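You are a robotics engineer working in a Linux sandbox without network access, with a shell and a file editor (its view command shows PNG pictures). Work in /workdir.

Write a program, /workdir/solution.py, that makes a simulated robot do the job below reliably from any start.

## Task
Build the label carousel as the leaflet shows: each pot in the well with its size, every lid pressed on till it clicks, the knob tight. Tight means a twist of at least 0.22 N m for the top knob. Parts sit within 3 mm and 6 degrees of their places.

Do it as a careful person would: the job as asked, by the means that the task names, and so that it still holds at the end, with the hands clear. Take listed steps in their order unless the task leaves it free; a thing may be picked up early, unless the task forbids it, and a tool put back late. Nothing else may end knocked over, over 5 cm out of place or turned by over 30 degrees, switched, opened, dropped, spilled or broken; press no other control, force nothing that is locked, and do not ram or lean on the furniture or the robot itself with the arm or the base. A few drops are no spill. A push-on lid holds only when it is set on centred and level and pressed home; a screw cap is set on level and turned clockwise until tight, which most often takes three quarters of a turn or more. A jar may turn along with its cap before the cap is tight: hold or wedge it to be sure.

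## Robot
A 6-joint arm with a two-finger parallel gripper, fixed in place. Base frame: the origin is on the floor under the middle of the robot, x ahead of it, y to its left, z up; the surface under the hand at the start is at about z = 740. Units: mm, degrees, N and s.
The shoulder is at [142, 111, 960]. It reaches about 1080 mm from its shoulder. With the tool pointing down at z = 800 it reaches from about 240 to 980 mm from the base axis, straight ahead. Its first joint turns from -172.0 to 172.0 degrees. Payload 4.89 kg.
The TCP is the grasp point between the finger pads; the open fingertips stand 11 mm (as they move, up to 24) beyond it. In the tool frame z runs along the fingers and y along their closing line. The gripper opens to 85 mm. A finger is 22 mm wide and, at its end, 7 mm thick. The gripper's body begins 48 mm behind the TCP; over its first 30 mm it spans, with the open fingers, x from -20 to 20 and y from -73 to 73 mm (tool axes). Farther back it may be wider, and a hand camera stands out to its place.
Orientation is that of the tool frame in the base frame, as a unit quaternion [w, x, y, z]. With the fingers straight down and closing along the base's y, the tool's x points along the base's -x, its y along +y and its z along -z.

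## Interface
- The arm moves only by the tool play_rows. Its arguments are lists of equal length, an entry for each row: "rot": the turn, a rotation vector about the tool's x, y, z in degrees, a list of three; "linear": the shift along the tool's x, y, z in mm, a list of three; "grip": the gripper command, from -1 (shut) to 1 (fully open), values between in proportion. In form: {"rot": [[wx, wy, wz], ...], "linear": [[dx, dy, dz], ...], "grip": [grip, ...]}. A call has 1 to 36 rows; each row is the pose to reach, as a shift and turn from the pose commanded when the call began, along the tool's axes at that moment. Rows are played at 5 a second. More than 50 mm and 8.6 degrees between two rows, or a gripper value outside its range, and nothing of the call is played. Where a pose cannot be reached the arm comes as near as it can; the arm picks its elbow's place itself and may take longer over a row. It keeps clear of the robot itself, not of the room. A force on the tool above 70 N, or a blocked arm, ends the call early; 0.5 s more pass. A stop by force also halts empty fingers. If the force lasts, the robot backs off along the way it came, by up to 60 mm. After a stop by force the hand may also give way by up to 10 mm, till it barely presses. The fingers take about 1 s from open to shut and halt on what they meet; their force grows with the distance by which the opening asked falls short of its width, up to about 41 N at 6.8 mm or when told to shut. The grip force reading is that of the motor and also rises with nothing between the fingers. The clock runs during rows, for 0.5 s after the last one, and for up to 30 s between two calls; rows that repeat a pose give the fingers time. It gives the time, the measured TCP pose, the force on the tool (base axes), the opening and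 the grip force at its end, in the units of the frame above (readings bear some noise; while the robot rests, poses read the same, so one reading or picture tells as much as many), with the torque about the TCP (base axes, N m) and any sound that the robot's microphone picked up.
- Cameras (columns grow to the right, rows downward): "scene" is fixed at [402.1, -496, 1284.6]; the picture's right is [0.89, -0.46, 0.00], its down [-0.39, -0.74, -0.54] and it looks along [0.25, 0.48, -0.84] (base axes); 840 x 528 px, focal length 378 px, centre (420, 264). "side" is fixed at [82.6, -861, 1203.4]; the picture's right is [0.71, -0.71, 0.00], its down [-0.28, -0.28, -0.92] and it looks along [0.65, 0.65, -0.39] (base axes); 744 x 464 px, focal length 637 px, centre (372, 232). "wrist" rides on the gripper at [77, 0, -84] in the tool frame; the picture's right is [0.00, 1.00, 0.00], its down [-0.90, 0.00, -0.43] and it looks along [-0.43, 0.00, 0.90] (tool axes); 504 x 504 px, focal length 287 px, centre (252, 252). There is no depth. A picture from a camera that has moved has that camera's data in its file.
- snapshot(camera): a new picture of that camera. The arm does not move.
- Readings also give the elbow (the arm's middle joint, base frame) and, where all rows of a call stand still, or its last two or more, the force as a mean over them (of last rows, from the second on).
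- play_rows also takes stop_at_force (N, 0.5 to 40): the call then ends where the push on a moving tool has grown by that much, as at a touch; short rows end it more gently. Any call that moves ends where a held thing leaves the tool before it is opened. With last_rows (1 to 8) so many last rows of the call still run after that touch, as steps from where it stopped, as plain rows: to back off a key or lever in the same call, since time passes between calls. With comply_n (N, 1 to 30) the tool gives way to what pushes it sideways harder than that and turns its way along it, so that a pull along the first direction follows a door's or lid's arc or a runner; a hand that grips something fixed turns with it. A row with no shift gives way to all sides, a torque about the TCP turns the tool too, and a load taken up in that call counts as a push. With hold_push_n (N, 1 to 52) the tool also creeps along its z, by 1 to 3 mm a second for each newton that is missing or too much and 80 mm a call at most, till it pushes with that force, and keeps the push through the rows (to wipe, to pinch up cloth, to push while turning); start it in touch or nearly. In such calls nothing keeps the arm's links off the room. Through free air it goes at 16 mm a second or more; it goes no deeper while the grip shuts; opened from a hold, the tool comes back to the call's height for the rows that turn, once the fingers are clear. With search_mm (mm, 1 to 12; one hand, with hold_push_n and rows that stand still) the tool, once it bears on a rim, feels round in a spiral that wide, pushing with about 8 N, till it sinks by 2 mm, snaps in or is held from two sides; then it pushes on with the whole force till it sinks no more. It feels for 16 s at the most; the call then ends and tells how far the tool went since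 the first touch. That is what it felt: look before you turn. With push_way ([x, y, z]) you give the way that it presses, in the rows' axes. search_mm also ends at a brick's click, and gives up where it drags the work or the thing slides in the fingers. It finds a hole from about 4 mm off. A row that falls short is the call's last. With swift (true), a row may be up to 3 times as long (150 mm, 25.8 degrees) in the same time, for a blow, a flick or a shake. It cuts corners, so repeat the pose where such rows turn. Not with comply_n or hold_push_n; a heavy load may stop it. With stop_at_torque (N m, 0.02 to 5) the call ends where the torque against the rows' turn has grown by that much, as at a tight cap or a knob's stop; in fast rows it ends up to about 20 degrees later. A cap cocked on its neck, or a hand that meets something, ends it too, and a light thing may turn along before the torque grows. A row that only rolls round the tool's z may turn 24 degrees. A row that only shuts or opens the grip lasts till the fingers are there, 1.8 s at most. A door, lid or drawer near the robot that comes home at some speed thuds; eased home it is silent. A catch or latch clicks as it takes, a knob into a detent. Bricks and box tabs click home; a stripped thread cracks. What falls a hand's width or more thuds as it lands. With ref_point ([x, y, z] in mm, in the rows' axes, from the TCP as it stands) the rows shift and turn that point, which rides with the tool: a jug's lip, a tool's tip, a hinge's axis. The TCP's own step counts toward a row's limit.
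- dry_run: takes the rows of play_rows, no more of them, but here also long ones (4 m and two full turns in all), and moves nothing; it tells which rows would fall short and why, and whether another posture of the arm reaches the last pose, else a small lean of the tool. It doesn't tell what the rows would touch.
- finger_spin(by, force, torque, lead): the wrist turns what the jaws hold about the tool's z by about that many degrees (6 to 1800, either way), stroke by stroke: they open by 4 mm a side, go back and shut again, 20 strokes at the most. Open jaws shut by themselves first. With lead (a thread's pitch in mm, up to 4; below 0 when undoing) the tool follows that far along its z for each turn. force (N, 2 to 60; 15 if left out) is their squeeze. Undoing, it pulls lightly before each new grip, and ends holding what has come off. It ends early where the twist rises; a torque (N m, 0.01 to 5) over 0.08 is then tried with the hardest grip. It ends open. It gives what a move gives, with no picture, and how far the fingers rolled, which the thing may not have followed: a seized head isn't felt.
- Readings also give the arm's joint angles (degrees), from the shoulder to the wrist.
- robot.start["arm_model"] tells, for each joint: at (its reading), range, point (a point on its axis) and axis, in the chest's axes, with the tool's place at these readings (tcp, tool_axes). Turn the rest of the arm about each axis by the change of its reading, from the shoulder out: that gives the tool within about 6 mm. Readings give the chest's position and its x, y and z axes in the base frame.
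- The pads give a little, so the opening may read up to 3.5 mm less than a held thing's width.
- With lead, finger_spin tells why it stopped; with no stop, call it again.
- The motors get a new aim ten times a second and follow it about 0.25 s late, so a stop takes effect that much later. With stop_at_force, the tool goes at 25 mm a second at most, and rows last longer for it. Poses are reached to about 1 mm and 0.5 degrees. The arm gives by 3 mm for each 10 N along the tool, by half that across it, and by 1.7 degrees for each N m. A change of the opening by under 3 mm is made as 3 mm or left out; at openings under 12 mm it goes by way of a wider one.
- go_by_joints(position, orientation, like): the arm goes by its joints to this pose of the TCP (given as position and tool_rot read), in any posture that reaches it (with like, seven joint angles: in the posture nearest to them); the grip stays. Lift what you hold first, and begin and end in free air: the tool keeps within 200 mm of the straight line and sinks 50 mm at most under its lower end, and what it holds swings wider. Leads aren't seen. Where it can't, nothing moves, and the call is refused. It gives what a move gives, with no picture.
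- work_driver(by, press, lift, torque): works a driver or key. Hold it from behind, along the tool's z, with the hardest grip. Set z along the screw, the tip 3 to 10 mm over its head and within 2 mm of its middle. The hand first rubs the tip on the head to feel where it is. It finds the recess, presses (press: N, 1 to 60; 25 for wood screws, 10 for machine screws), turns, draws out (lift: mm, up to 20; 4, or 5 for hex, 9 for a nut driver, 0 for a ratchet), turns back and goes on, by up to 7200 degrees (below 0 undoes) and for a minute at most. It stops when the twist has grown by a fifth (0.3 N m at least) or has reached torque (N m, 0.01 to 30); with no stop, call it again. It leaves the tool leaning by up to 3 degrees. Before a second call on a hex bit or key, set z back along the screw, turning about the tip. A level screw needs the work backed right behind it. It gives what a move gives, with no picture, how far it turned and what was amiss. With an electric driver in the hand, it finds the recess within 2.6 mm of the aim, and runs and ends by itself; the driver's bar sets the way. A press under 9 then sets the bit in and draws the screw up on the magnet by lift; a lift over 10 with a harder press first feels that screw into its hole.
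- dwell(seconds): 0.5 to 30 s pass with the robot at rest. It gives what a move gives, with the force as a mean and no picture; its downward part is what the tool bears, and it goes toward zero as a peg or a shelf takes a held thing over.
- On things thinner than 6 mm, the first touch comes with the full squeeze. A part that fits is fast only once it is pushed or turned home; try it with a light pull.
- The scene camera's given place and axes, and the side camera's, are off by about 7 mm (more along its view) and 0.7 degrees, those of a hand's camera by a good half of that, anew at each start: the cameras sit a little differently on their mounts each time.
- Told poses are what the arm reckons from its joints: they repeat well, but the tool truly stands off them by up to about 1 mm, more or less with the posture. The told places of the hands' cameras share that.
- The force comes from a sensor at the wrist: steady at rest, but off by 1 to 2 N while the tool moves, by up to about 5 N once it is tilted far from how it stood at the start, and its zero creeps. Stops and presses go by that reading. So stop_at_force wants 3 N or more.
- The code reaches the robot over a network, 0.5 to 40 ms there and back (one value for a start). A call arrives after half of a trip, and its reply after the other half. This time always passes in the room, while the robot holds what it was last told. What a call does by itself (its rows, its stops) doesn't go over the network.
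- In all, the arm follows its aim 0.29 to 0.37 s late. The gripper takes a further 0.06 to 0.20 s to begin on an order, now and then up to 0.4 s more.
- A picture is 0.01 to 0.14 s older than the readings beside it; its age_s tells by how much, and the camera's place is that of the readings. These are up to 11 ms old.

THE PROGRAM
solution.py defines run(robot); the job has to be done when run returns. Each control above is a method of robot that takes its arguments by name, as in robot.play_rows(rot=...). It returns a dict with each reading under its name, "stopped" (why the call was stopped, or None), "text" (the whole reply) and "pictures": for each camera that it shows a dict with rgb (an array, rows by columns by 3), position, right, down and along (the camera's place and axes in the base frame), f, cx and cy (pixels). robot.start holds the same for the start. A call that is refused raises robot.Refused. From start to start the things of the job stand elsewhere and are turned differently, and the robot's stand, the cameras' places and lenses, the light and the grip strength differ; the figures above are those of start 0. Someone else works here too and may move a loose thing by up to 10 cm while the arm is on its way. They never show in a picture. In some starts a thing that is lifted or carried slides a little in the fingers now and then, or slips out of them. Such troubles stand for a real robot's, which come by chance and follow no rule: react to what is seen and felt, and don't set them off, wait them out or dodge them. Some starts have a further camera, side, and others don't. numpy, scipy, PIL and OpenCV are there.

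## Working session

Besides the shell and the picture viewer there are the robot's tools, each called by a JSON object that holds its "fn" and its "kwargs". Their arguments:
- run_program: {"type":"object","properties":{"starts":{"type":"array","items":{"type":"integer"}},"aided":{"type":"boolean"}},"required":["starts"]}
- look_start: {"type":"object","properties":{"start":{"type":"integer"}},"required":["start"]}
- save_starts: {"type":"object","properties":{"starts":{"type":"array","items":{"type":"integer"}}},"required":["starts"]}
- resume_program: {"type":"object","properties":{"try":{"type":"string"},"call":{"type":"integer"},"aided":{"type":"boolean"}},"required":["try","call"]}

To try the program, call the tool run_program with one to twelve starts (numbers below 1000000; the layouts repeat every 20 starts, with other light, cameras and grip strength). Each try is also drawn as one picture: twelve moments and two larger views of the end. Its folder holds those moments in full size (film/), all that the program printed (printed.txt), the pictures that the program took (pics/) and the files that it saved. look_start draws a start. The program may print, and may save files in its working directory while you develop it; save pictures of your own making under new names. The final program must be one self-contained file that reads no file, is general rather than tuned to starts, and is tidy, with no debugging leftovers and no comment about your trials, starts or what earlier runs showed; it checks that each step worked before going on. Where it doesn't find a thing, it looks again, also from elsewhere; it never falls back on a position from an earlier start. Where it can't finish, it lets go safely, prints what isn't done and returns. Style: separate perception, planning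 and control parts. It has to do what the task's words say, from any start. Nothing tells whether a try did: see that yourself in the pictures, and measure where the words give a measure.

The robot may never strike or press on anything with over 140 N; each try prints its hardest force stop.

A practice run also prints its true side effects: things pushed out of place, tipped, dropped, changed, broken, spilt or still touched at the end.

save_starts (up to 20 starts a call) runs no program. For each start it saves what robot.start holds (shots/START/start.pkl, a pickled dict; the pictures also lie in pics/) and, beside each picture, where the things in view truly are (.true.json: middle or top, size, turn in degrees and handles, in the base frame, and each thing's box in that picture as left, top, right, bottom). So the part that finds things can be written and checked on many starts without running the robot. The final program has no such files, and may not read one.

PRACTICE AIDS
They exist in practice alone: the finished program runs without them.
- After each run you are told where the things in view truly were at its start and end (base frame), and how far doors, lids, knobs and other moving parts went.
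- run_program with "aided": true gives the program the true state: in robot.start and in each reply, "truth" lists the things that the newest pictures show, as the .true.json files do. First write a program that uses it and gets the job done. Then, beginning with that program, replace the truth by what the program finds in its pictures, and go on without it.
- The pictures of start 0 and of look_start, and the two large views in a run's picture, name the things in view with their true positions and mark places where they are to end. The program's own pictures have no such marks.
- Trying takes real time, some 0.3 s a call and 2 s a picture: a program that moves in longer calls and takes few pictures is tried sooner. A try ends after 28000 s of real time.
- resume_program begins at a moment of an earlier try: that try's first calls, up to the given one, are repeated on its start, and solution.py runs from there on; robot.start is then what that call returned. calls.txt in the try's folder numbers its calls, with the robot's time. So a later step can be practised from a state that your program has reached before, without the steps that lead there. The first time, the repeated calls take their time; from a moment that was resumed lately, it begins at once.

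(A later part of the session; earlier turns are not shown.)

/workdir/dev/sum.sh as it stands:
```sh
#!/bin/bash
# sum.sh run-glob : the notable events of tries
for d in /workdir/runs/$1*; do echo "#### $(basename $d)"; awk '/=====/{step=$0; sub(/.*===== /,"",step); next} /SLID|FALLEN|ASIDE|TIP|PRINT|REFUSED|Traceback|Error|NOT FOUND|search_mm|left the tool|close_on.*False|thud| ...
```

{"fn": "run_program", "kwargs": {"starts": [117,118,119,120,121,122,123,124,125,126,127,128]}}

```text
start 117: the program ran to its end; ended at 766 s after 398 calls; force stops 0; side effects: none; picture: runs/032_start117/film.png
truly, at the start (base frame, mm): carousel foot middle [330.0, 487.0, 804.0], turned 3.0 degrees; upper tier middle [329.0, 719.0, 762.0], turned -1.0 degrees; label pot middle [87.0, 529.0, 762.0], turned -18.0 degrees; label pot middle [170.0, 450.0, 762.0], turned 15.0 degrees; label pot middle [4.0, 608.0, 762.0], turned 1.0 degrees; label pot middle [6.0, 448.0, 762.0], turned -17.0 degrees; label pot middle [86.0, 609.0, 762.0], turned -3.0 degrees; label pot middle [88.0, 449.0, 762.0], turned 16.0 degrees; label pot middle [169.0, 530.0, 762.0], turned -15.0 degrees; label pot middle [5.0, 528.0, 762.0], turned 23.0 degrees; collar middle [493.0, 475.0, 748.0], turned 0.0 degrees; pot lid middle [575.0, 475.0, 749.0], turned -90.0 degrees; pot lid middle [657.0, 475.0, 749.0], turned -90.0 degrees; pot lid middle [493.0, 555.0, 749.0], turned -90.0 degrees; pot lid middle [575.0, 555.0, 749.0], turned -90.0 degrees; pot lid middle [657.0, 555.0, 749.0], turned -90.0 degrees
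truly, at the end (base frame, mm): carousel foot middle [330.0, 487.0, 804.0], turned 3.0 degrees; upper tier middle [330.0, 488.0, 828.0], turned 3.0 degrees; label pot middle [293.0, 446.0, 772.0], turned -20.0 degrees; label pot middle [373.0, 451.0, 772.0], turned 15.0 degrees; label pot middle [368.0, 530.0, 772.0], turned 0.0 degrees; label pot middle [289.0, 526.0, 772.0], turned -17.0 degrees; label pot middle [294.0, 446.0, 828.0], turned -4.0 degrees; label pot middle [372.0, 450.0, 828.0], turned 16.0 degrees; label pot middle [368.0, 530.0, 828.0], turned -14.0 degrees; label pot middle [288.0, 526.0, 828.0], turned 23.0 degrees; collar middle [330.0, 488.0, 854.0], turned 0.0 degrees; pot lid middle [368.0, 530.0, 788.0], turned -90.0 degrees; pot lid middle [293.0, 446.0, 788.0], turned -120.0 degrees; pot lid middle [373.0, 451.0, 788.0], turned -120.0 degrees; pot lid middle [289.0, 526.0, 788.0], turned -90.0 degrees; pot lid middle [372.0, 450.0, 844.0], turned -89.0 degrees
The carousel is built.
clock 766.3 calls 398 cpu 27

start 118: the program ran to its end; ended at 787 s after 413 calls; force stops 0; side effects: none; picture: runs/032_start118/film.png
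truly, at the start (base frame, mm): carousel foot middle [608.0, -192.0, 804.0], turned -88.0 degrees; upper tier middle [827.0, -183.0, 762.0], turned -87.0 degrees; label pot middle [655.0, 65.0, 762.0], turned -109.0 degrees; label pot middle [575.0, -17.0, 762.0], turned -75.0 degrees; label pot middle [735.0, 147.0, 762.0], turned -90.0 degrees; label pot middle [575.0, 147.0, 762.0], turned -108.0 degrees; label pot middle [735.0, 65.0, 762.0], turned -94.0 degrees; label pot middle [575.0, 65.0, 762.0], turned -75.0 degrees; label pot middle [655.0, -17.0, 762.0], turned -106.0 degrees; label pot middle [655.0, 147.0, 762.0], turned -67.0 degrees; collar middle [575.0, -343.0, 748.0], turned -90.0 degrees; pot lid middle [575.0, -425.0, 749.0], turned 180.0 degrees; pot lid middle [575.0, -507.0, 749.0], turned 180.0 degrees; pot lid middle [655.0, -343.0, 749.0], turned 180.0 degrees; pot lid middle [655.0, -425.0, 749.0], turned 180.0 degrees; pot lid middle [655.0, -507.0, 749.0], turned 180.0 degrees
truly, at the end (base frame, mm): carousel foot middle [608.0, -192.0, 804.0], turned -88.0 degrees; upper tier middle [608.0, -192.0, 828.0], turned -88.0 degrees; label pot middle [568.0, -155.0, 772.0], turned -108.0 degrees; label pot middle [571.0, -233.0, 772.0], turned -76.0 degrees; label pot middle [650.0, -231.0, 772.0], turned -90.0 degrees; label pot middle [648.0, -151.0, 772.0], turned -101.0 degrees; label pot middle [566.0, -154.0, 828.0], turned -95.0 degrees; label pot middle [570.0, -234.0, 828.0], turned -76.0 degrees; label pot middle [650.0, -231.0, 828.0], turned -106.0 degrees; label pot middle [647.0, -152.0, 828.0], turned -67.0 degrees; collar middle [608.0, -192.0, 854.0], turned -78.0 degrees; pot lid middle [650.0, -231.0, 788.0],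 turned 180.0 degrees; pot lid middle [648.0, -151.0, 788.0], turned 150.0 degrees; pot lid middle [571.0, -233.0, 788.0], turned -150.0 degrees; pot lid middle [568.0, -155.0, 788.0], turned 180.0 degrees; pot lid middle [570.0, -234.0, 844.0], turned -178.0 degrees
upper tier: the move was stopped (stopped in row 6: the held thing left the tool; the commanded pose is now the measured one)
The carousel is built.
clock 786.9 calls 413 cpu 29

start 119: the program ran to its end; ended at 770 s after 413 calls; force stops 0; side effects: none; picture: runs/032_start119/film.png
truly, at the start (base frame, mm): carousel foot middle [380.0, 505.0, 804.0], turned 0.0 degrees; upper tier middle [369.0, 703.0, 762.0], turned 0.0 degrees; label pot middle [135.0, 555.0, 762.0], turned -19.0 degrees; label pot middle [217.0, 475.0, 762.0], turned 15.0 degrees; label pot middle [53.0, 635.0, 762.0], turned 0.0 degrees; label pot middle [53.0, 475.0, 762.0], turned -18.0 degrees; label pot middle [135.0, 635.0, 762.0], turned -4.0 degrees; label pot middle [135.0, 475.0, 762.0], turned 15.0 degrees; label pot middle [217.0, 555.0, 762.0], turned -16.0 degrees; label pot middle [53.0, 555.0, 762.0], turned 23.0 degrees; collar middle [537.0, 497.0, 748.0], turned -3.0 degrees; pot lid middle [619.0, 492.0, 749.0], turned -93.0 degrees; pot lid middle [701.0, 487.0, 749.0], turned -93.0 degrees; pot lid middle [542.0, 576.0, 749.0], turned -93.0 degrees; pot lid middle [624.0, 571.0, 749.0], turned -93.0 degrees; pot lid middle [706.0, 567.0, 749.0], turned -93.0 degrees
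truly, at the end (base frame, mm): carousel foot middle [380.0, 505.0, 804.0], turned 0.0 degrees; upper tier middle [380.0, 505.0, 828.0], turned 0.0 degrees; label pot middle [341.0, 466.0, 772.0], turned -19.0 degrees; label pot middle [420.0, 466.0, 772.0], turned 14.0 degrees; label pot middle [420.0, 545.0, 772.0], turned -1.0 degrees; label pot middle [341.0, 545.0, 772.0], turned -55.0 degrees; label pot middle [341.0, 466.0, 828.0], turned -5.0 degrees; label pot middle [419.0, 466.0, 828.0], turned 15.0 degrees; label pot middle [421.0, 545.0, 828.0], turned -15.0 degrees; label pot middle [341.0, 544.0, 828.0], turned 23.0 degrees; collar middle [381.0, 505.0, 854.0], turned -3.0 degrees; pot lid middle [420.0, 545.0, 788.0], turned -94.0 degrees; pot lid middle [341.0, 466.0, 788.0], turned -123.0 degrees; pot lid middle [420.0, 466.0, 788.0], turned -116.0 degrees; pot lid middle [341.0, 545.0, 788.0], turned -93.0 degrees; pot lid middle [419.0, 466.0, 844.0], turned -93.0 degrees
The carousel is built.
clock 770.0 calls 413 cpu 27

start 120: the program ran to its end; ended at 804 s after 410 calls; force stops 0; side effects: none; picture: runs/032_start120/film.png
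truly, at the start (base frame, mm): carousel foot middle [641.0, -223.0, 804.0], turned -94.0 degrees; upper tier middle [855.0, -230.0, 762.0], turned -90.0 degrees; label pot middle [705.0, 15.0, 762.0], turned -109.0 degrees; label pot middle [625.0, -67.0, 762.0], turned -75.0 degrees; label pot middle [785.0, 97.0, 762.0], turned -90.0 degrees; label pot middle [625.0, 97.0, 762.0], turned -108.0 degrees; label pot middle [785.0, 15.0, 762.0], turned -94.0 degrees; label pot middle [625.0, 15.0, 762.0], turned -75.0 degrees; label pot middle [705.0, -67.0, 762.0], turned -106.0 degrees; label pot middle [705.0, 97.0, 762.0], turned -67.0 degrees; collar middle [626.0, -387.0, 748.0], turned -95.0 degrees; pot lid middle [620.0, -469.0, 749.0], turned 175.0 degrees; pot lid middle [613.0, -551.0, 749.0], turned 175.0 degrees; pot lid middle [706.0, -394.0, 749.0], turned 175.0 degrees; pot lid middle [700.0, -475.0, 749.0], turned 175.0 degrees; pot lid middle [693.0, -557.0, 749.0], turned 175.0 degrees
truly, at the end (base frame, mm): carousel foot middle [641.0, -223.0, 804.0], turned -93.0 degrees; upper tier middle [641.0, -223.0, 828.0], turned -94.0 degrees; label pot middle [604.0, -181.0, 772.0], turned -109.0 degrees; label pot middle [599.0, -260.0, 772.0], turned -75.0 degrees; label pot middle [678.0, -266.0, 772.0], turned -89.0 degrees; label pot middle [683.0, -186.0, 772.0], turned -108.0 degrees; label pot middle [605.0, -181.0, 828.0], turned -94.0 degrees; label pot middle [599.0, -261.0, 828.0], turned -75.0 degrees; label pot middle [678.0, -266.0, 828.0], turned -105.0 degrees; label pot middle [684.0, -186.0, 828.0], turned -68.0 degrees; collar middle [640.0, -223.0, 854.0], turned -94.0 degrees; pot lid middle [678.0, -266.0, 788.0], turned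 176.0 degrees; pot lid middle [683.0, -186.0, 788.0], turned 146.0 degrees; pot lid middle [599.0, -260.0, 788.0], turned -155.0 degrees; pot lid middle [604.0, -181.0, 788.0], turned 176.0 degrees; pot lid middle [599.0, -261.0, 844.0], turned 175.0 degrees
The carousel is built.
clock 803.9 calls 410 cpu 27

start 121: the program ran to its end; ended at 756 s after 399 calls; force stops 0; side effects: none; picture: runs/032_start121/film.png
truly, at the start (base frame, mm): carousel foot middle [545.0, -331.0, 804.0], turned -95.0 degrees; upper tier middle [762.0, -334.0, 762.0], turned -86.0 degrees; label pot middle [605.0, -85.0, 762.0], turned -109.0 degrees; label pot middle [525.0, -167.0, 762.0], turned -75.0 degrees; label pot middle [685.0, -3.0, 762.0], turned -90.0 degrees; label pot middle [525.0, -3.0, 762.0], turned -108.0 degrees; label pot middle [685.0, -85.0, 762.0], turned -94.0 degrees; label pot middle [525.0, -85.0, 762.0], turned -75.0 degrees; label pot middle [605.0, -167.0, 762.0], turned -106.0 degrees; label pot middle [605.0, -3.0, 762.0], turned -67.0 degrees; collar middle [525.0, -493.0, 748.0], turned -90.0 degrees; pot lid middle [525.0, -575.0, 749.0], turned 180.0 degrees; pot lid middle [525.0, -657.0, 749.0], turned 180.0 degrees; pot lid middle [605.0, -493.0, 749.0], turned 180.0 degrees; pot lid middle [605.0, -575.0, 749.0], turned 180.0 degrees; pot lid middle [605.0, -657.0, 749.0], turned 180.0 degrees
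truly, at the end (base frame, mm): carousel foot middle [545.0, -331.0, 804.0], turned -95.0 degrees; upper tier middle [545.0, -331.0, 828.0], turned -95.0 degrees; label pot middle [510.0, -289.0, 772.0], turned -108.0 degrees; label pot middle [503.0, -367.0, 772.0], turned -75.0 degrees; label pot middle [581.0, -375.0, 772.0], turned -90.0 degrees; label pot middle [589.0, -296.0, 772.0], turned -107.0 degrees; label pot middle [510.0, -289.0, 828.0], turned -94.0 degrees; label pot middle [501.0, -367.0, 828.0], turned -75.0 degrees; label pot middle [581.0, -375.0, 828.0], turned -106.0 degrees; label pot middle [589.0, -295.0, 828.0], turned -67.0 degrees; collar middle [545.0, -331.0, 854.0], turned -90.0 degrees; pot lid middle [503.0, -367.0, 788.0], turned -180.0 degrees; pot lid middle [581.0, -375.0, 844.0], turned 172.0 degrees; pot lid middle [581.0, -375.0, 788.0], turned -150.0 degrees; pot lid middle [589.0, -296.0, 788.0], turned -180.0 degrees; pot lid middle [589.0, -295.0, 844.0], turned 180.0 degrees
The carousel is built.
clock 756.2 calls 399 cpu 27

start 122: the program ran to its end; ended at 802 s after 437 calls; force stops 0; side effects: none; picture: runs/032_start122/film.png
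truly, at the start (base frame, mm): carousel foot middle [591.0, -388.0, 804.0], turned -92.0 degrees; upper tier middle [805.0, -376.0, 762.0], turned -83.0 degrees; label pot middle [655.0, -135.0, 762.0], turned -109.0 degrees; label pot middle [575.0, -217.0, 762.0], turned -75.0 degrees; label pot middle [735.0, -53.0, 762.0], turned -90.0 degrees; label pot middle [575.0, -53.0, 762.0], turned -108.0 degrees; label pot middle [735.0, -135.0, 762.0], turned -94.0 degrees; label pot middle [575.0, -135.0, 762.0], turned -75.0 degrees; label pot middle [655.0, -217.0, 762.0], turned -106.0 degrees; label pot middle [655.0, -53.0, 762.0], turned -67.0 degrees; collar middle [575.0, -543.0, 748.0], turned -90.0 degrees; pot lid middle [575.0, -625.0, 749.0], turned 180.0 degrees; pot lid middle [575.0, -707.0, 749.0], turned 180.0 degrees; pot lid middle [655.0, -543.0, 749.0], turned 180.0 degrees; pot lid middle [655.0, -625.0, 749.0], turned 180.0 degrees; pot lid middle [655.0, -707.0, 749.0], turned 180.0 degrees
truly, at the end (base frame, mm): carousel foot middle [591.0, -389.0, 804.0], turned -92.0 degrees; upper tier middle [591.0, -388.0, 828.0], turned -92.0 degrees; label pot middle [553.0, -348.0, 772.0], turned -108.0 degrees; label pot middle [550.0, -427.0, 772.0], turned -47.0 degrees; label pot middle [629.0, -430.0, 772.0], turned -91.0 degrees; label pot middle [632.0, -351.0, 772.0], turned -105.0 degrees; label pot middle [553.0, -348.0, 828.0], turned -94.0 degrees; label pot middle [549.0, -427.0, 828.0], turned -75.0 degrees; label pot middle [629.0, -430.0, 828.0], turned -106.0 degrees; label pot middle [631.0, -350.0, 828.0], turned -67.0 degrees; collar middle [590.0, -389.0, 854.0], turned -90.0 degrees; pot lid middle [550.0, -427.0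, 788.0], turned -180.0 degrees; pot lid middle [629.0, -430.0, 844.0], turned 173.0 degrees; pot lid middle [629.0, -430.0, 788.0], turned -150.0 degrees; pot lid middle [632.0, -351.0, 788.0], turned 180.0 degrees; pot lid middle [631.0, -350.0, 844.0], turned 180.0 degrees
The carousel is built.
clock 801.6 calls 437 cpu 32

start 123: the program ran to its end; ended at 801 s after 412 calls; force stops 0; side effects: none; picture: runs/032_start123/film.png
truly, at the start (base frame, mm): carousel foot middle [613.0, -287.0, 804.0], turned -92.0 degrees; upper tier middle [820.0, -284.0, 762.0], turned -93.0 degrees; label pot middle [630.0, -30.0, 762.0], turned -114.0 degrees; label pot middle [543.0, -105.0, 762.0], turned -80.0 degrees; label pot middle [717.0, 44.0, 762.0], turned -95.0 degrees; label pot middle [557.0, 58.0, 762.0], turned -113.0 degrees; label pot middle [710.0, -37.0, 762.0], turned -99.0 degrees; label pot middle [550.0, -24.0, 762.0], turned -80.0 degrees; label pot middle [623.0, -112.0, 762.0], turned -111.0 degrees; label pot middle [637.0, 51.0, 762.0], turned -72.0 degrees; collar middle [591.0, -442.0, 748.0], turned -90.0 degrees; pot lid middle [592.0, -524.0, 749.0], turned -180.0 degrees; pot lid middle [592.0, -606.0, 749.0], turned -180.0 degrees; pot lid middle [671.0, -442.0, 749.0], turned -180.0 degrees; pot lid middle [672.0, -524.0, 749.0], turned -180.0 degrees; pot lid middle [672.0, -606.0, 749.0], turned -180.0 degrees
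truly, at the end (base frame, mm): carousel foot middle [613.0, -287.0, 804.0], turned -92.0 degrees; upper tier middle [613.0, -287.0, 828.0], turned -92.0 degrees; label pot middle [575.0, -247.0, 772.0], turned -114.0 degrees; label pot middle [573.0, -326.0, 772.0], turned -80.0 degrees; label pot middle [651.0, -329.0, 772.0], turned -95.0 degrees; label pot middle [655.0, -250.0, 772.0], turned -114.0 degrees; label pot middle [576.0, -246.0, 828.0], turned -99.0 degrees; label pot middle [573.0, -325.0, 828.0], turned -80.0 degrees; label pot middle [652.0, -328.0, 828.0], turned -110.0 degrees; label pot middle [655.0, -250.0, 828.0], turned -73.0 degrees; collar middle [613.0, -288.0, 854.0], turned -90.0 degrees; pot lid middle [651.0, -329.0, 788.0], turned -180.0 degrees; pot lid middle [575.0, -247.0, 788.0], turned -142.0 degrees; pot lid middle [573.0, -326.0, 788.0], turned -149.0 degrees; pot lid middle [655.0, -250.0, 788.0], turned -179.0 degrees; pot lid middle [573.0, -325.0, 844.0], turned -180.0 degrees
The carousel is built.
clock 800.7 calls 412 cpu 27

start 124: the program ran to its end; ended at 763 s after 410 calls; force stops 0; side effects: none; picture: runs/032_start124/film.png
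truly, at the start (base frame, mm): carousel foot middle [644.0, -281.0, 804.0], turned -88.0 degrees; upper tier middle [860.0, -281.0, 762.0], turned -94.0 degrees; label pot middle [705.0, -35.0, 762.0], turned -109.0 degrees; label pot middle [625.0, -117.0, 762.0], turned -75.0 degrees; label pot middle [785.0, 47.0, 762.0], turned -90.0 degrees; label pot middle [625.0, 47.0, 762.0], turned -108.0 degrees; label pot middle [785.0, -35.0, 762.0], turned -94.0 degrees; label pot middle [625.0, -35.0, 762.0], turned -75.0 degrees; label pot middle [705.0, -117.0, 762.0], turned -106.0 degrees; label pot middle [705.0, 47.0, 762.0], turned -67.0 degrees; collar middle [625.0, -443.0, 748.0], turned -90.0 degrees; pot lid middle [625.0, -525.0, 749.0], turned 180.0 degrees; pot lid middle [625.0, -607.0, 749.0], turned 180.0 degrees; pot lid middle [705.0, -443.0, 749.0], turned 180.0 degrees; pot lid middle [705.0, -525.0, 749.0], turned 180.0 degrees; pot lid middle [705.0, -607.0, 749.0], turned 180.0 degrees
truly, at the end (base frame, mm): carousel foot middle [644.0, -281.0, 804.0], turned -88.0 degrees; upper tier middle [644.0, -281.0, 828.0], turned -88.0 degrees; label pot middle [604.0, -243.0, 772.0], turned -109.0 degrees; label pot middle [606.0, -322.0, 772.0], turned -76.0 degrees; label pot middle [686.0, -319.0, 772.0], turned -91.0 degrees; label pot middle [683.0, -240.0, 772.0], turned -108.0 degrees; label pot middle [603.0, -244.0, 828.0], turned -94.0 degrees; label pot middle [607.0, -321.0, 828.0], turned -75.0 degrees; label pot middle [686.0, -320.0, 828.0], turned -105.0 degrees; label pot middle [683.0, -240.0, 828.0], turned -69.0 degrees; collar middle [644.0, -281.0, 854.0], turned -90.0 degrees; pot lid middle [686.0, -319.0, 788.0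], turned 180.0 degrees; pot lid middle [683.0, -240.0, 788.0], turned 150.0 degrees; pot lid middle [606.0, -322.0, 788.0], turned 158.0 degrees; pot lid middle [604.0, -243.0, 788.0], turned 180.0 degrees; pot lid middle [607.0, -321.0, 844.0], turned -180.0 degrees
The carousel is built.
clock 763.0 calls 410 cpu 27

start 125: the program ran to its end; ended at 771 s after 400 calls; force stops 0; side effects: none; picture: runs/032_start125/film.png
truly, at the start (base frame, mm): carousel foot middle [375.0, 503.0, 804.0], turned -2.0 degrees; upper tier middle [382.0, 715.0, 762.0], turned 2.0 degrees; label pot middle [132.0, 534.0, 762.0], turned -22.0 degrees; label pot middle [209.0, 449.0, 762.0], turned 11.0 degrees; label pot middle [55.0, 619.0, 762.0], turned -4.0 degrees; label pot middle [45.0, 459.0, 762.0], turned -22.0 degrees; label pot middle [137.0, 614.0, 762.0], turned -8.0 degrees; label pot middle [127.0, 454.0, 762.0], turned 11.0 degrees; label pot middle [214.0, 529.0, 762.0], turned -19.0 degrees; label pot middle [50.0, 539.0, 762.0], turned 19.0 degrees; collar middle [550.0, 449.0, 748.0], turned 3.0 degrees; pot lid middle [632.0, 453.0, 749.0], turned -87.0 degrees; pot lid middle [714.0, 456.0, 749.0], turned -87.0 degrees; pot lid middle [546.0, 529.0, 749.0], turned -87.0 degrees; pot lid middle [628.0, 533.0, 749.0], turned -87.0 degrees; pot lid middle [710.0, 536.0, 749.0], turned -87.0 degrees
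truly, at the end (base frame, mm): carousel foot middle [375.0, 503.0, 804.0], turned -2.0 degrees; upper tier middle [375.0, 504.0, 828.0], turned -2.0 degrees; label pot middle [335.0, 466.0, 772.0], turned -24.0 degrees; label pot middle [414.0, 463.0, 772.0], turned 11.0 degrees; label pot middle [417.0, 543.0, 772.0], turned -4.0 degrees; label pot middle [338.0, 545.0, 772.0], turned -21.0 degrees; label pot middle [335.0, 467.0, 828.0], turned -8.0 degrees; label pot middle [413.0, 463.0, 828.0], turned 11.0 degrees; label pot middle [416.0, 543.0, 828.0], turned -19.0 degrees; label pot middle [336.0, 545.0, 828.0], turned 20.0 degrees; collar middle [375.0, 504.0, 854.0], turned 3.0 degrees; pot lid middle [414.0, 463.0, 788.0], turned -87.0 degrees; pot lid middle [416.0, 543.0, 844.0], turned -100.0 degrees; pot lid middle [417.0, 543.0, 788.0], turned -57.0 degrees; pot lid middle [335.0, 466.0, 788.0], turned -87.0 degrees; pot lid middle [336.0, 545.0, 844.0], turned -88.0 degrees
The carousel is built.
clock 771.0 calls 400 cpu 26

start 126: the program ran to its end; ended at 819 s after 431 calls; force stops 0; side effects: none; picture: runs/032_start126/film.png
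truly, at the start (base frame, mm): carousel foot middle [588.0, -389.0, 804.0], turned -86.0 degrees; upper tier middle [807.0, -370.0, 762.0], turned -88.0 degrees; label pot middle [655.0, -135.0, 762.0], turned -109.0 degrees; label pot middle [575.0, -217.0, 762.0], turned -75.0 degrees; label pot middle [735.0, -53.0, 762.0], turned -90.0 degrees; label pot middle [575.0, -53.0, 762.0], turned -108.0 degrees; label pot middle [735.0, -135.0, 762.0], turned -94.0 degrees; label pot middle [575.0, -135.0, 762.0], turned -75.0 degrees; label pot middle [655.0, -217.0, 762.0], turned -106.0 degrees; label pot middle [655.0, -53.0, 762.0], turned -67.0 degrees; collar middle [575.0, -543.0, 748.0], turned -90.0 degrees; pot lid middle [575.0, -625.0, 749.0], turned 180.0 degrees; pot lid middle [575.0, -707.0, 749.0], turned 180.0 degrees; pot lid middle [655.0, -543.0, 749.0], turned 180.0 degrees; pot lid middle [655.0, -625.0, 749.0], turned 180.0 degrees; pot lid middle [655.0, -707.0, 749.0], turned 180.0 degrees
truly, at the end (base frame, mm): carousel foot middle [588.0, -390.0, 804.0], turned -86.0 degrees; upper tier middle [589.0, -390.0, 828.0], turned -86.0 degrees; label pot middle [547.0, -353.0, 772.0], turned -108.0 degrees; label pot middle [552.0, -432.0, 772.0], turned -75.0 degrees; label pot middle [632.0, -427.0, 772.0], turned -90.0 degrees; label pot middle [626.0, -348.0, 772.0], turned -118.0 degrees; label pot middle [547.0, -354.0, 828.0], turned -95.0 degrees; label pot middle [553.0, -431.0, 828.0], turned -74.0 degrees; label pot middle [630.0, -427.0, 828.0], turned -105.0 degrees; label pot middle [626.0, -347.0, 828.0], turned -68.0 degrees; collar middle [589.0, -389.0, 854.0], turned -90.0 degrees; pot lid middle [552.0, -432.0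, 788.0], turned 180.0 degrees; pot lid middle [630.0, -427.0, 844.0], turned -180.0 degrees; pot lid middle [632.0, -427.0, 788.0], turned 149.0 degrees; pot lid middle [626.0, -348.0, 788.0], turned 180.0 degrees; pot lid middle [626.0, -347.0, 844.0], turned -177.0 degrees
The carousel is built.
clock 819.0 calls 431 cpu 27

start 127: the program ran to its end; ended at 762 s after 391 calls; force stops 0; side effects: none; picture: runs/032_start127/film.png
truly, at the start (base frame, mm): carousel foot middle [335.0, 506.0, 804.0], turned 4.0 degrees; upper tier middle [334.0, 726.0, 762.0], turned -6.0 degrees; label pot middle [85.0, 555.0, 762.0], turned -19.0 degrees; label pot middle [167.0, 475.0, 762.0], turned 15.0 degrees; label pot middle [3.0, 635.0, 762.0], turned 0.0 degrees; label pot middle [3.0, 475.0, 762.0], turned -18.0 degrees; label pot middle [85.0, 635.0, 762.0], turned -4.0 degrees; label pot middle [85.0, 475.0, 762.0], turned 15.0 degrees; label pot middle [167.0, 555.0, 762.0], turned -16.0 degrees; label pot middle [3.0, 555.0, 762.0], turned 23.0 degrees; collar middle [493.0, 475.0, 748.0], turned 0.0 degrees; pot lid middle [575.0, 475.0, 749.0], turned -90.0 degrees; pot lid middle [657.0, 475.0, 749.0], turned -90.0 degrees; pot lid middle [493.0, 555.0, 749.0], turned -90.0 degrees; pot lid middle [575.0, 555.0, 749.0], turned -90.0 degrees; pot lid middle [657.0, 555.0, 749.0], turned -90.0 degrees
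truly, at the end (base frame, mm): carousel foot middle [335.0, 506.0, 804.0], turned 4.0 degrees; upper tier middle [335.0, 506.0, 828.0], turned 5.0 degrees; label pot middle [299.0, 464.0, 772.0], turned -18.0 degrees; label pot middle [378.0, 470.0, 772.0], turned 15.0 degrees; label pot middle [372.0, 549.0, 772.0], turned 0.0 degrees; label pot middle [293.0, 543.0, 772.0], turned -18.0 degrees; label pot middle [298.0, 463.0, 828.0], turned -4.0 degrees; label pot middle [378.0, 470.0, 828.0], turned 15.0 degrees; label pot middle [371.0, 549.0, 828.0], turned -15.0 degrees; label pot middle [293.0, 543.0, 828.0], turned 23.0 degrees; collar middle [335.0, 506.0, 854.0], turned 0.0 degrees; pot lid middle [372.0, 549.0, 788.0], turned -91.0 degrees; pot lid middle [299.0, 464.0, 788.0], turned -121.0 degrees; pot lid middle [378.0, 470.0, 788.0], turned -113.0 degrees; pot lid middle [293.0, 543.0, 788.0], turned -90.0 degrees; pot lid middle [378.0, 470.0, 844.0], turned -90.0 degrees
The carousel is built.
clock 762.0 calls 391 cpu 25

start 128: the program ran to its end; ended at 845 s after 430 calls; force stops 0; side effects: none; picture: runs/032_start128/film.png
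truly, at the start (base frame, mm): carousel foot middle [427.0, 539.0, 804.0], turned 2.0 degrees; upper tier middle [429.0, 751.0, 762.0], turned 4.0 degrees; label pot middle [185.0, 605.0, 762.0], turned -19.0 degrees; label pot middle [267.0, 525.0, 762.0], turned 15.0 degrees; label pot middle [103.0, 685.0, 762.0], turned 0.0 degrees; label pot middle [103.0, 525.0, 762.0], turned -18.0 degrees; label pot middle [185.0, 685.0, 762.0], turned -4.0 degrees; label pot middle [185.0, 525.0, 762.0], turned 15.0 degrees; label pot middle [267.0, 605.0, 762.0], turned -16.0 degrees; label pot middle [103.0, 605.0, 762.0], turned 23.0 degrees; collar middle [587.0, 527.0, 748.0], turned -4.0 degrees; pot lid middle [669.0, 521.0, 749.0], turned -94.0 degrees; pot lid middle [750.0, 516.0, 749.0], turned -94.0 degrees; pot lid middle [592.0, 607.0, 749.0], turned -94.0 degrees; pot lid middle [674.0, 601.0, 749.0], turned -94.0 degrees; pot lid middle [756.0, 596.0, 749.0], turned -94.0 degrees
truly, at the end (base frame, mm): carousel foot middle [427.0, 539.0, 804.0], turned 2.0 degrees; upper tier middle [428.0, 540.0, 828.0], turned 2.0 degrees; label pot middle [389.0, 500.0, 772.0], turned -18.0 degrees; label pot middle [469.0, 502.0, 772.0], turned 14.0 degrees; label pot middle [466.0, 581.0, 772.0], turned 0.0 degrees; label pot middle [387.0, 579.0, 772.0], turned -18.0 degrees; label pot middle [390.0, 499.0, 828.0], turned -4.0 degrees; label pot middle [468.0, 502.0, 828.0], turned 16.0 degrees; label pot middle [466.0, 580.0, 828.0], turned -16.0 degrees; label pot middle [386.0, 579.0, 828.0], turned 23.0 degrees; collar middle [427.0, 539.0, 854.0], turned -4.0 degrees; pot lid middle [466.0, 581.0, 788.0], turned -94.0 degrees; pot lid middle [389.0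, 500.0, 788.0], turned -124.0 degrees; pot lid middle [469.0, 502.0, 788.0], turned -116.0 degrees; pot lid middle [387.0, 579.0, 788.0], turned -94.0 degrees; pot lid middle [468.0, 502.0, 844.0], turned -92.0 degrees
The carousel is built.
clock 844.6 calls 430 cpu 27
```

```bash
cd /workdir; dev/sum.sh 032 200 | grep -v "find_plate\|carousel is built"; grep -c "out of reach" runs/032*/log.txt | grep -v ":0"
```

```text
#### 032_start117
green pot: [ 52   90.2] check_hold SLID hold [ -0.3  -0.6 -41.8   0.   -0.1  -0.7] (0.0s)
1.3 1.1 1.2 1.2 0.6 1.6 1.7 1.6 1.8 
clock 766.3 calls 398 cpu 27
#### 032_start118
upper tier: [193  294.0]   play n20  [ 826.7 -183.   901.4    2.7    0.1   -0.1] F [0.7, 0.4, 0.0] Tz 0.01 gap 15.2 0.1 stopped in row 6: the held thing left the tool; the commanded pose is now the me
upper tier: [193  294.0] PRINT upper tier: the move was stopped (stopped in row 6: the held thing left the tool; the commanded pose is now the measured one)
lid of the purple pot: [351  694.5] check_hold SLID hold [  0.4   0.6 -27.9   0.    0.3   0.2] (0.0s)
0.9 0.7 1.0 1.1 0.4 1.6 1.7 1.4 1.4 
clock 786.9 calls 413 cpu 29
#### 032_start119
lid of the orange pot: [383  724.7] spare_places ASIDE lid -> [array([570. , 324.1]), array([490.3, 345.4]), array([369.9, 322.3]), array([250.3, 349.3])] (0.0s)
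1.0 0.9 1.0 1.0 0.1 1.5 1.6 1.4 1.6 
clock 770.0 calls 413 cpu 27
#### 032_start120
lid of the orange pot: [380  756.3] spare_places ASIDE lid -> [array([ 449.4, -419.1]), array([ 475.3, -340.8]), array([ 459.1, -219.3]), array([ 492.9, -101.5]), array([478.8, -20.2])] (0.0s)
0.5 0.5 0.5 0.4 -0.3 1.0 1.1 0.8 1.1 
clock 803.9 calls 410 cpu 27
#### 032_start121
1.4 1.1 1.1 1.0 0.5 1.3 1.6 1.5 1.8 
clock 756.2 calls 399 cpu 27
#### 032_start122
green pot: [ 45   76.2] search_fallen FALLEN green pot upset 0.0 [ 592.4 -195.1  741.1    0.    -2.9   -1.3] (4.4s)
lid of the purple pot: [336  652.4] spare_places ASIDE lid -> [array([ 426.1, -496.9]), array([ 403.7, -576.3]), array([ 404.7, -376.2]), array([ 433.3, -257. ]), array([ 415.7, -176.4])] (0.0s)
lid of the teal pot: [370  701.8] spare_places ASIDE lid -> [array([ 403.7, -576.3]), array([ 426.1, -496.9]), array([ 404.7, -376.2]), array([ 433.3, -257. ]), array([ 415.7, -176.4])] (0.0s)
lid of the orange pot: [405  755.2] spare_places ASIDE lid -> [array([ 403.7, -576.3]), array([ 426.1, -496.9]), array([ 404.7, -376.2]), array([ 433.3, -257. ]), array([ 415.7, -176.4])] (0.0s)
lid of the orange pot: [408  760.9] check_hold SLID hold [ -7.7  -0.3 -27.7   0.    0.   20.2] (0.0s)
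1.2 1.2 1.1 1.1 0.5 1.8 1.6 1.6 1.9 
clock 801.6 calls 437 cpu 32
#### 032_start123
lid of the orange pot: [382  752.8] spare_places ASIDE lid -> [array([ 432.1, -485.7]), array([ 454.3, -406.3]), array([ 432.7, -285.6]), array([ 461. , -166.4]), array([443.3, -85.8])] (0.0s)
1.1 1.2 1.2 1.1 0.2 1.3 1.6 1.3 1.8 
clock 800.7 calls 412 cpu 27
#### 032_start124
lid of the orange pot: [381  719.0] spare_places ASIDE lid -> [array([ 475.2, -489.1]), array([ 491.5, -408.3]), array([ 461. , -289.6]), array([ 480.5, -168.6]), array([456.8, -89.6])] (0.0s)
0.5 0.6 0.7 0.6 -0.1 1.1 1.1 1.2 1.1 
clock 763.0 calls 410 cpu 27
#### 032_start125
0.9 1.0 0.9 1.2 0.3 1.4 1.7 1.5 1.7 
clock 771.0 calls 400 cpu 26
#### 032_start126
lid of the purple pot: [332  667.0] spare_places ASIDE lid -> [array([ 417.7, -603.4]), array([ 431.6, -522.1]), array([ 397.7, -404.4]), array([ 413.7, -282.8]), array([ 387.7, -204.5])] (0.0s)
lid of the teal pot: [366  718.5] spare_places ASIDE lid -> [array([ 417.7, -603.4]), array([ 431.6, -522.1]), array([ 397.7, -404.4]), array([ 413.7, -282.8]), array([ 387.7, -204.5])] (0.0s)
lid of the orange pot: [401  773.0] spare_places ASIDE lid -> [array([ 417.7, -603.4]), array([ 431.6, -522.1]), array([ 397.7, -404.4]), array([ 413.7, -282.8]), array([ 387.7, -204.5])] (0.0s)
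1.2 1.6 1.7 1.5 0.7 2.1 2.0 2.0 2.2 
clock 819.0 calls 431 cpu 27
#### 032_start127
0.8 0.9 1.0 0.9 0.3 1.3 1.6 1.3 1.4 
clock 762.0 calls 391 cpu 25
#### 032_start128
lid of the purple pot: [331  685.7] spare_places ASIDE lid -> [array([632.3, 361.8]), array([551.8, 379.7]), array([432.5, 351.6]), array([311.9, 373.4]), array([232.4, 351.4])] (0.0s)
lid of the teal pot: [365  739.8] spare_places ASIDE lid -> [array([632.3, 361.8]), array([551.8, 379.7]), array([432.5, 351.6]), array([311.9, 373.4]), array([232.4, 351.4])] (0.0s)
lid of the orange pot: [400  797.1] spare_places ASIDE lid -> [array([632.3, 361.8]), array([551.8, 379.7]), array([432.5, 351.6]), array([311.9, 373.4]), array([232.4, 351.4])] (0.0s)
0.4 0.7 0.4 0.5 -0.1 1.2 1.1 0.9 1.0 
clock 844.6 calls 430 cpu 27
runs/032_start117/log.txt:1
```

```bash
cd /workdir; ls; ls tmp | head -80; ls runs | head -20; ls runs/001*/ runs/002*/ 2>/dev/null | head -40
```

```text
__pycache__
dev
pics
runs
shots
solution.py
src
start0
tmp
a.png
a1.png
a2.png
b.png
b1.png
b2.png
b3.png
b4.png
c.png
clean.py
e1.py
e2.py
e3.py
e4.py
e5.py
hand.py
m0.png
m1.png
m2.png
m3.png
m4.png
montage.py
mouth.py
src_v018
src_v021
src_v024
src_v031
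t10.py
t11.py
t12.py
t7.py
t8.py
t9.py
up.npy
z.py
003_start0
004_start0
005_start0
006_start0
007_start0
008_start0
009_start0
010_start0
011_start0
012_start0
012_start2
012_start5
013_start0
013_start2
014_start21
014_start23
014_start24
015_start25
015_start26
015_start27
```

```bash
cd /workdir; ls -la runs/00[3-6]_start0 runs/00[3-6]_start0/pics | head -120; ls -la pics tmp/*.png
```

```text
runs/003_start0:
total 10200
drwxr-xr-x   4 agent agent    4096 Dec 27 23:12 .
drwxr-xr-x 108 agent agent    4096 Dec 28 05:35 ..
-rw-r--r--   1 agent agent     530 Jan  1  1970 calls.txt
drwxr-xr-x   2 agent agent    4096 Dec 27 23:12 film
-rw-r--r--   1 agent agent 1218810 Jan  1  1970 film.png
-rw-r--r--   1 agent agent  764640 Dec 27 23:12 foot.pkl
-rw-r--r--   1 agent agent  764640 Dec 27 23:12 full.pkl
-rw-r--r--   1 agent agent  764640 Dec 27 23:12 lids.pkl
drwxr-xr-x   2 agent agent    4096 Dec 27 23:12 pics
-rw-r--r--   1 agent agent  764640 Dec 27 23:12 pots.pkl
-rw-r--r--   1 agent agent    6062 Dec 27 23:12 printed.txt
-rw-r--r--   1 agent agent    3189 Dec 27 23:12 solution.py
-rw-r--r--   1 agent agent  764640 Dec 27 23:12 tier.pkl
-rw-r--r--   1 agent agent  764640 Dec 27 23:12 w0.pkl
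-rw-r--r--   1 agent agent  764640 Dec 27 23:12 w1.pkl
-rw-r--r--   1 agent agent  764640 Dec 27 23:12 w2.pkl
-rw-r--r--   1 agent agent  764640 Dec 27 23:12 z0.pkl
-rw-r--r--   1 agent agent  764640 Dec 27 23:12 z1.pkl
-rw-r--r--   1 agent agent  764640 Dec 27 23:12 z2.pkl
-rw-r--r--   1 agent agent  764640 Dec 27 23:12 z3.pkl

runs/003_start0/pics:
total 5544
drwxr-xr-x 2 agent agent   4096 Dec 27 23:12 .
drwxr-xr-x 4 agent agent   4096 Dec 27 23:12 ..
-rw-r--r-- 1 agent agent    197 Jan  1  1970 000_scene.json
-rw-r--r-- 1 agent agent 581961 Jan  1  1970 000_scene.png
-rw-r--r-- 1 agent agent    194 Jan  1  1970 000_side.json
-rw-r--r-- 1 agent agent 487809 Jan  1  1970 000_side.png
-rw-r--r-- 1 agent agent    193 Jan  1  1970 000_wrist.json
-rw-r--r-- 1 agent agent 328009 Jan  1  1970 000_wrist.png
-rw-r--r-- 1 agent agent    194 Jan  1  1970 003_wrist.json
-rw-r--r-- 1 agent agent 349044 Jan  1  1970 003_wrist.png
-rw-r--r-- 1 agent agent    194 Jan  1  1970 006_wrist.json
-rw-r--r-- 1 agent agent 340764 Jan  1  1970 006_wrist.png
-rw-r--r-- 1 agent agent    194 Jan  1  1970 008_wrist.json
-rw-r--r-- 1 agent agent 358909 Jan  1  1970 008_wrist.png
-rw-r--r-- 1 agent agent    193 Jan  1  1970 010_wrist.json
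-rw-r--r-- 1 agent agent 357583 Jan  1  1970 010_wrist.png
-rw-r--r-- 1 agent agent    193 Jan  1  1970 013_wrist.json
-rw-r--r-- 1 agent agent 348446 Jan  1  1970 013_wrist.png
-rw-r--r-- 1 agent agent    193 Jan  1  1970 015_wrist.json
-rw-r--r-- 1 agent agent 345878 Jan  1  1970 015_wrist.png
-rw-r--r-- 1 agent agent    193 Jan  1  1970 017_wrist.json
-rw-r--r-- 1 agent agent 359792 Jan  1  1970 017_wrist.png
-rw-r--r-- 1 agent agent    194 Jan  1  1970 020_wrist.json
-rw-r--r-- 1 agent agent 342006 Jan  1  1970 020_wrist.png
-rw-r--r-- 1 agent agent    194 Jan  1  1970 023_wrist.json
-rw-r--r-- 1 agent agent 350201 Jan  1  1970 023_wrist.png
-rw-r--r-- 1 agent agent    193 Jan  1  1970 026_wrist.json
-rw-r--r-- 1 agent agent 343496 Jan  1  1970 026_wrist.png
-rw-r--r-- 1 agent agent    194 Jan  1  1970 028_wrist.json
-rw-r--r-- 1 agent agent 331525 Jan  1  1970 028_wrist.png
-rw-r--r-- 1 agent agent    191 Jan  1  1970 033_wrist.json
-rw-r--r-- 1 agent agent 346402 Jan  1  1970 033_wrist.png

runs/004_start0:
total 27940
drwxr-xr-x   4 agent agent    4096 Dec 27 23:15 .
drwxr-xr-x 108 agent agent    4096 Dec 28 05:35 ..
-rw-r--r--   1 agent agent    1274 Jan  1  1970 calls.txt
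-rw-r--r--   1 agent agent  764640 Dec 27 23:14 f-120.pkl
-rw-r--r--   1 agent agent  764640 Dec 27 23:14 f-60.pkl
-rw-r--r--   1 agent agent  764640 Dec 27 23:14 f0.pkl
-rw-r--r--   1 agent agent  764640 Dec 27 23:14 f120.pkl
-rw-r--r--   1 agent agent  764640 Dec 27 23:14 f60.pkl
-rw-r--r--   1 agent agent  764640 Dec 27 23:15 fh0.pkl
-rw-r--r--   1 agent agent  764640 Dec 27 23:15 fh120.pkl
drwxr-xr-x   2 agent agent    4096 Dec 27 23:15 film
-rw-r--r--   1 agent agent 1388443 Jan  1  1970 film.png
-rw-r--r--   1 agent agent  764640 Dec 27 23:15 ft0.pkl
-rw-r--r--   1 agent agent  764640 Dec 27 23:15 ft1.pkl
-rw-r--r--   1 agent agent  764640 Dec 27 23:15 ft120.pkl
-rw-r--r--   1 agent agent  764640 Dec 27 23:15 ft2.pkl
-rw-r--r--   1 agent agent  764640 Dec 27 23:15 k0.pkl
drwxr-xr-x   2 agent agent    4096 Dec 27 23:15 pics
-rw-r--r--   1 agent agent       0 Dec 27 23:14 printed.txt
-rw-r--r--   1 agent agent  764640 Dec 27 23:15 s_hub.pkl
-rw-r--r--   1 agent agent  764640 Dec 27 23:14 s_lid.pkl
-rw-r--r--   1 agent agent  764640 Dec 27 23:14 s_post0.pkl
-rw-r--r--   1 agent agent  764640 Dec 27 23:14 s_post1.pkl
-rw-r--r--   1 agent agent  764640 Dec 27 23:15 s_post2.pkl
-rw-r--r--   1 agent agent  764640 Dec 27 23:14 s_pot.pkl
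-rw-r--r--   1 agent agent 1333152 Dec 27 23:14 sc-120.pkl
-rw-r--r--   1 agent agent 1333152 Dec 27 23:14 sc-60.pkl
-rw-r--r--   1 agent agent 1333152 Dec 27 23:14 sc0.pkl
-rw-r--r--   1 agent agent 1333152 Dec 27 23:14 sc120.pkl
-rw-r--r--   1 agent agent 1333152 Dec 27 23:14 sc60.pkl
-rw-r--r--   1 agent agent 1038239 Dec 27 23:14 si-120.pkl
-rw-r--r--   1 agent agent 1038239 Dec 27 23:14 si-60.pkl
-rw-r--r--   1 agent agent 1038239 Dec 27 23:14 si0.pkl
-rw-r--r--   1 agent agent 1038239 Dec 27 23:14 si120.pkl
-rw-r--r--   1 agent agent 1038239 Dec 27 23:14 si60.pkl
-rw-r--r--   1 agent agent    3624 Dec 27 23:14 solution.py
-rw-r--r--   1 agent agent  764640 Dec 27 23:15 t0.pkl
-rw-r--r--   1 agent agent  764640 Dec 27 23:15 t1.pkl

runs/004_start0/pics:
total 13420
drwxr-xr-x 2 agent agent   4096 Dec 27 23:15 .
drwxr-xr-x 4 agent agent   4096 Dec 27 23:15 ..
-rw-r--r-- 1 agent agent    197 Jan  1  1970 000_scene.json
-rw-r--r-- 1 agent agent 581961 Jan  1  1970 000_scene.png
-rw-r--r-- 1 agent agent    194 Jan  1  1970 000_side.json
-rw-r--r-- 1 agent agent 487809 Jan  1  1970 000_side.png
-rw-r--r-- 1 agent agent    193 Jan  1  1970 000_wrist.json
-rw-r--r-- 1 agent agent 328009 Jan  1  1970 000_wrist.png
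-rw-r--r-- 1 agent agent    193 Jan  1  1970 005_wrist.json
-rw-r--r-- 1 agent agent 354217 Jan  1  1970 005_wrist.png
-rw-r--r-- 1 agent agent    191 Jan  1  1970 007_wrist.json
-rw-r--r-- 1 agent agent 337287 Jan  1  1970 007_wrist.png
-rw-r--r-- 1 agent agent    194 Jan  1  1970 012_wrist.json
-rw-r--r-- 1 agent agent 313983 Jan  1  1970 012_wrist.png
-rw-r--r-- 1 agent agent    192 Jan  1  1970 017_wrist.json
-rw-r--r-- 1 agent agent 342984 Jan  1  1970 017_wrist.png
-rw-r--r-- 1 agent agent    193 Jan  1  1970 022_wrist.json
-rw-r--r-- 1 agent agent 347428 Jan  1  1970 022_wrist.png
-rw-r--r-- 1 agent agent    197 Jan  1  1970 023_scene.json
-rw-r--r-- 1 agent agent 2820220 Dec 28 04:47 tmp/a.png
-rw-r--r-- 1 agent agent  939864 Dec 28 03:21 tmp/a1.png
-rw-r--r-- 1 agent agent  953654 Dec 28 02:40 tmp/a2.png
-rw-r--r-- 1 agent agent 3141240 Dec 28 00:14 tmp/b.png
-rw-r--r-- 1 agent agent  826386 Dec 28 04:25 tmp/b1.png
-rw-r--r-- 1 agent agent  941583 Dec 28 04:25 tmp/b2.png
-rw-r--r-- 1 agent agent  941828 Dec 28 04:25 tmp/b3.png
-rw-r--r-- 1 agent agent  801915 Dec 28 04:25 tmp/b4.png
-rw-r--r-- 1 agent agent 3402522 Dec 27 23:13 tmp/c.png
-rw-r--r-- 1 agent agent 2329748 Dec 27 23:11 tmp/m0.png
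-rw-r--r-- 1 agent agent 2233523 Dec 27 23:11 tmp/m1.png
-rw-r--r-- 1 agent agent 2638195 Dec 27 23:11 tmp/m2.png
-rw-r--r-- 1 agent agent 2485379 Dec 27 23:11 tmp/m3.png
-rw-r--r-- 1 agent agent 2484877 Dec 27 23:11 tmp/m4.png

pics:
total 8
drwxr-xr-x  2 agent agent 4096 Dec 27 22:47 .
drwxr-xr-x 10 agent agent 4096 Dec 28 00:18 ..
```

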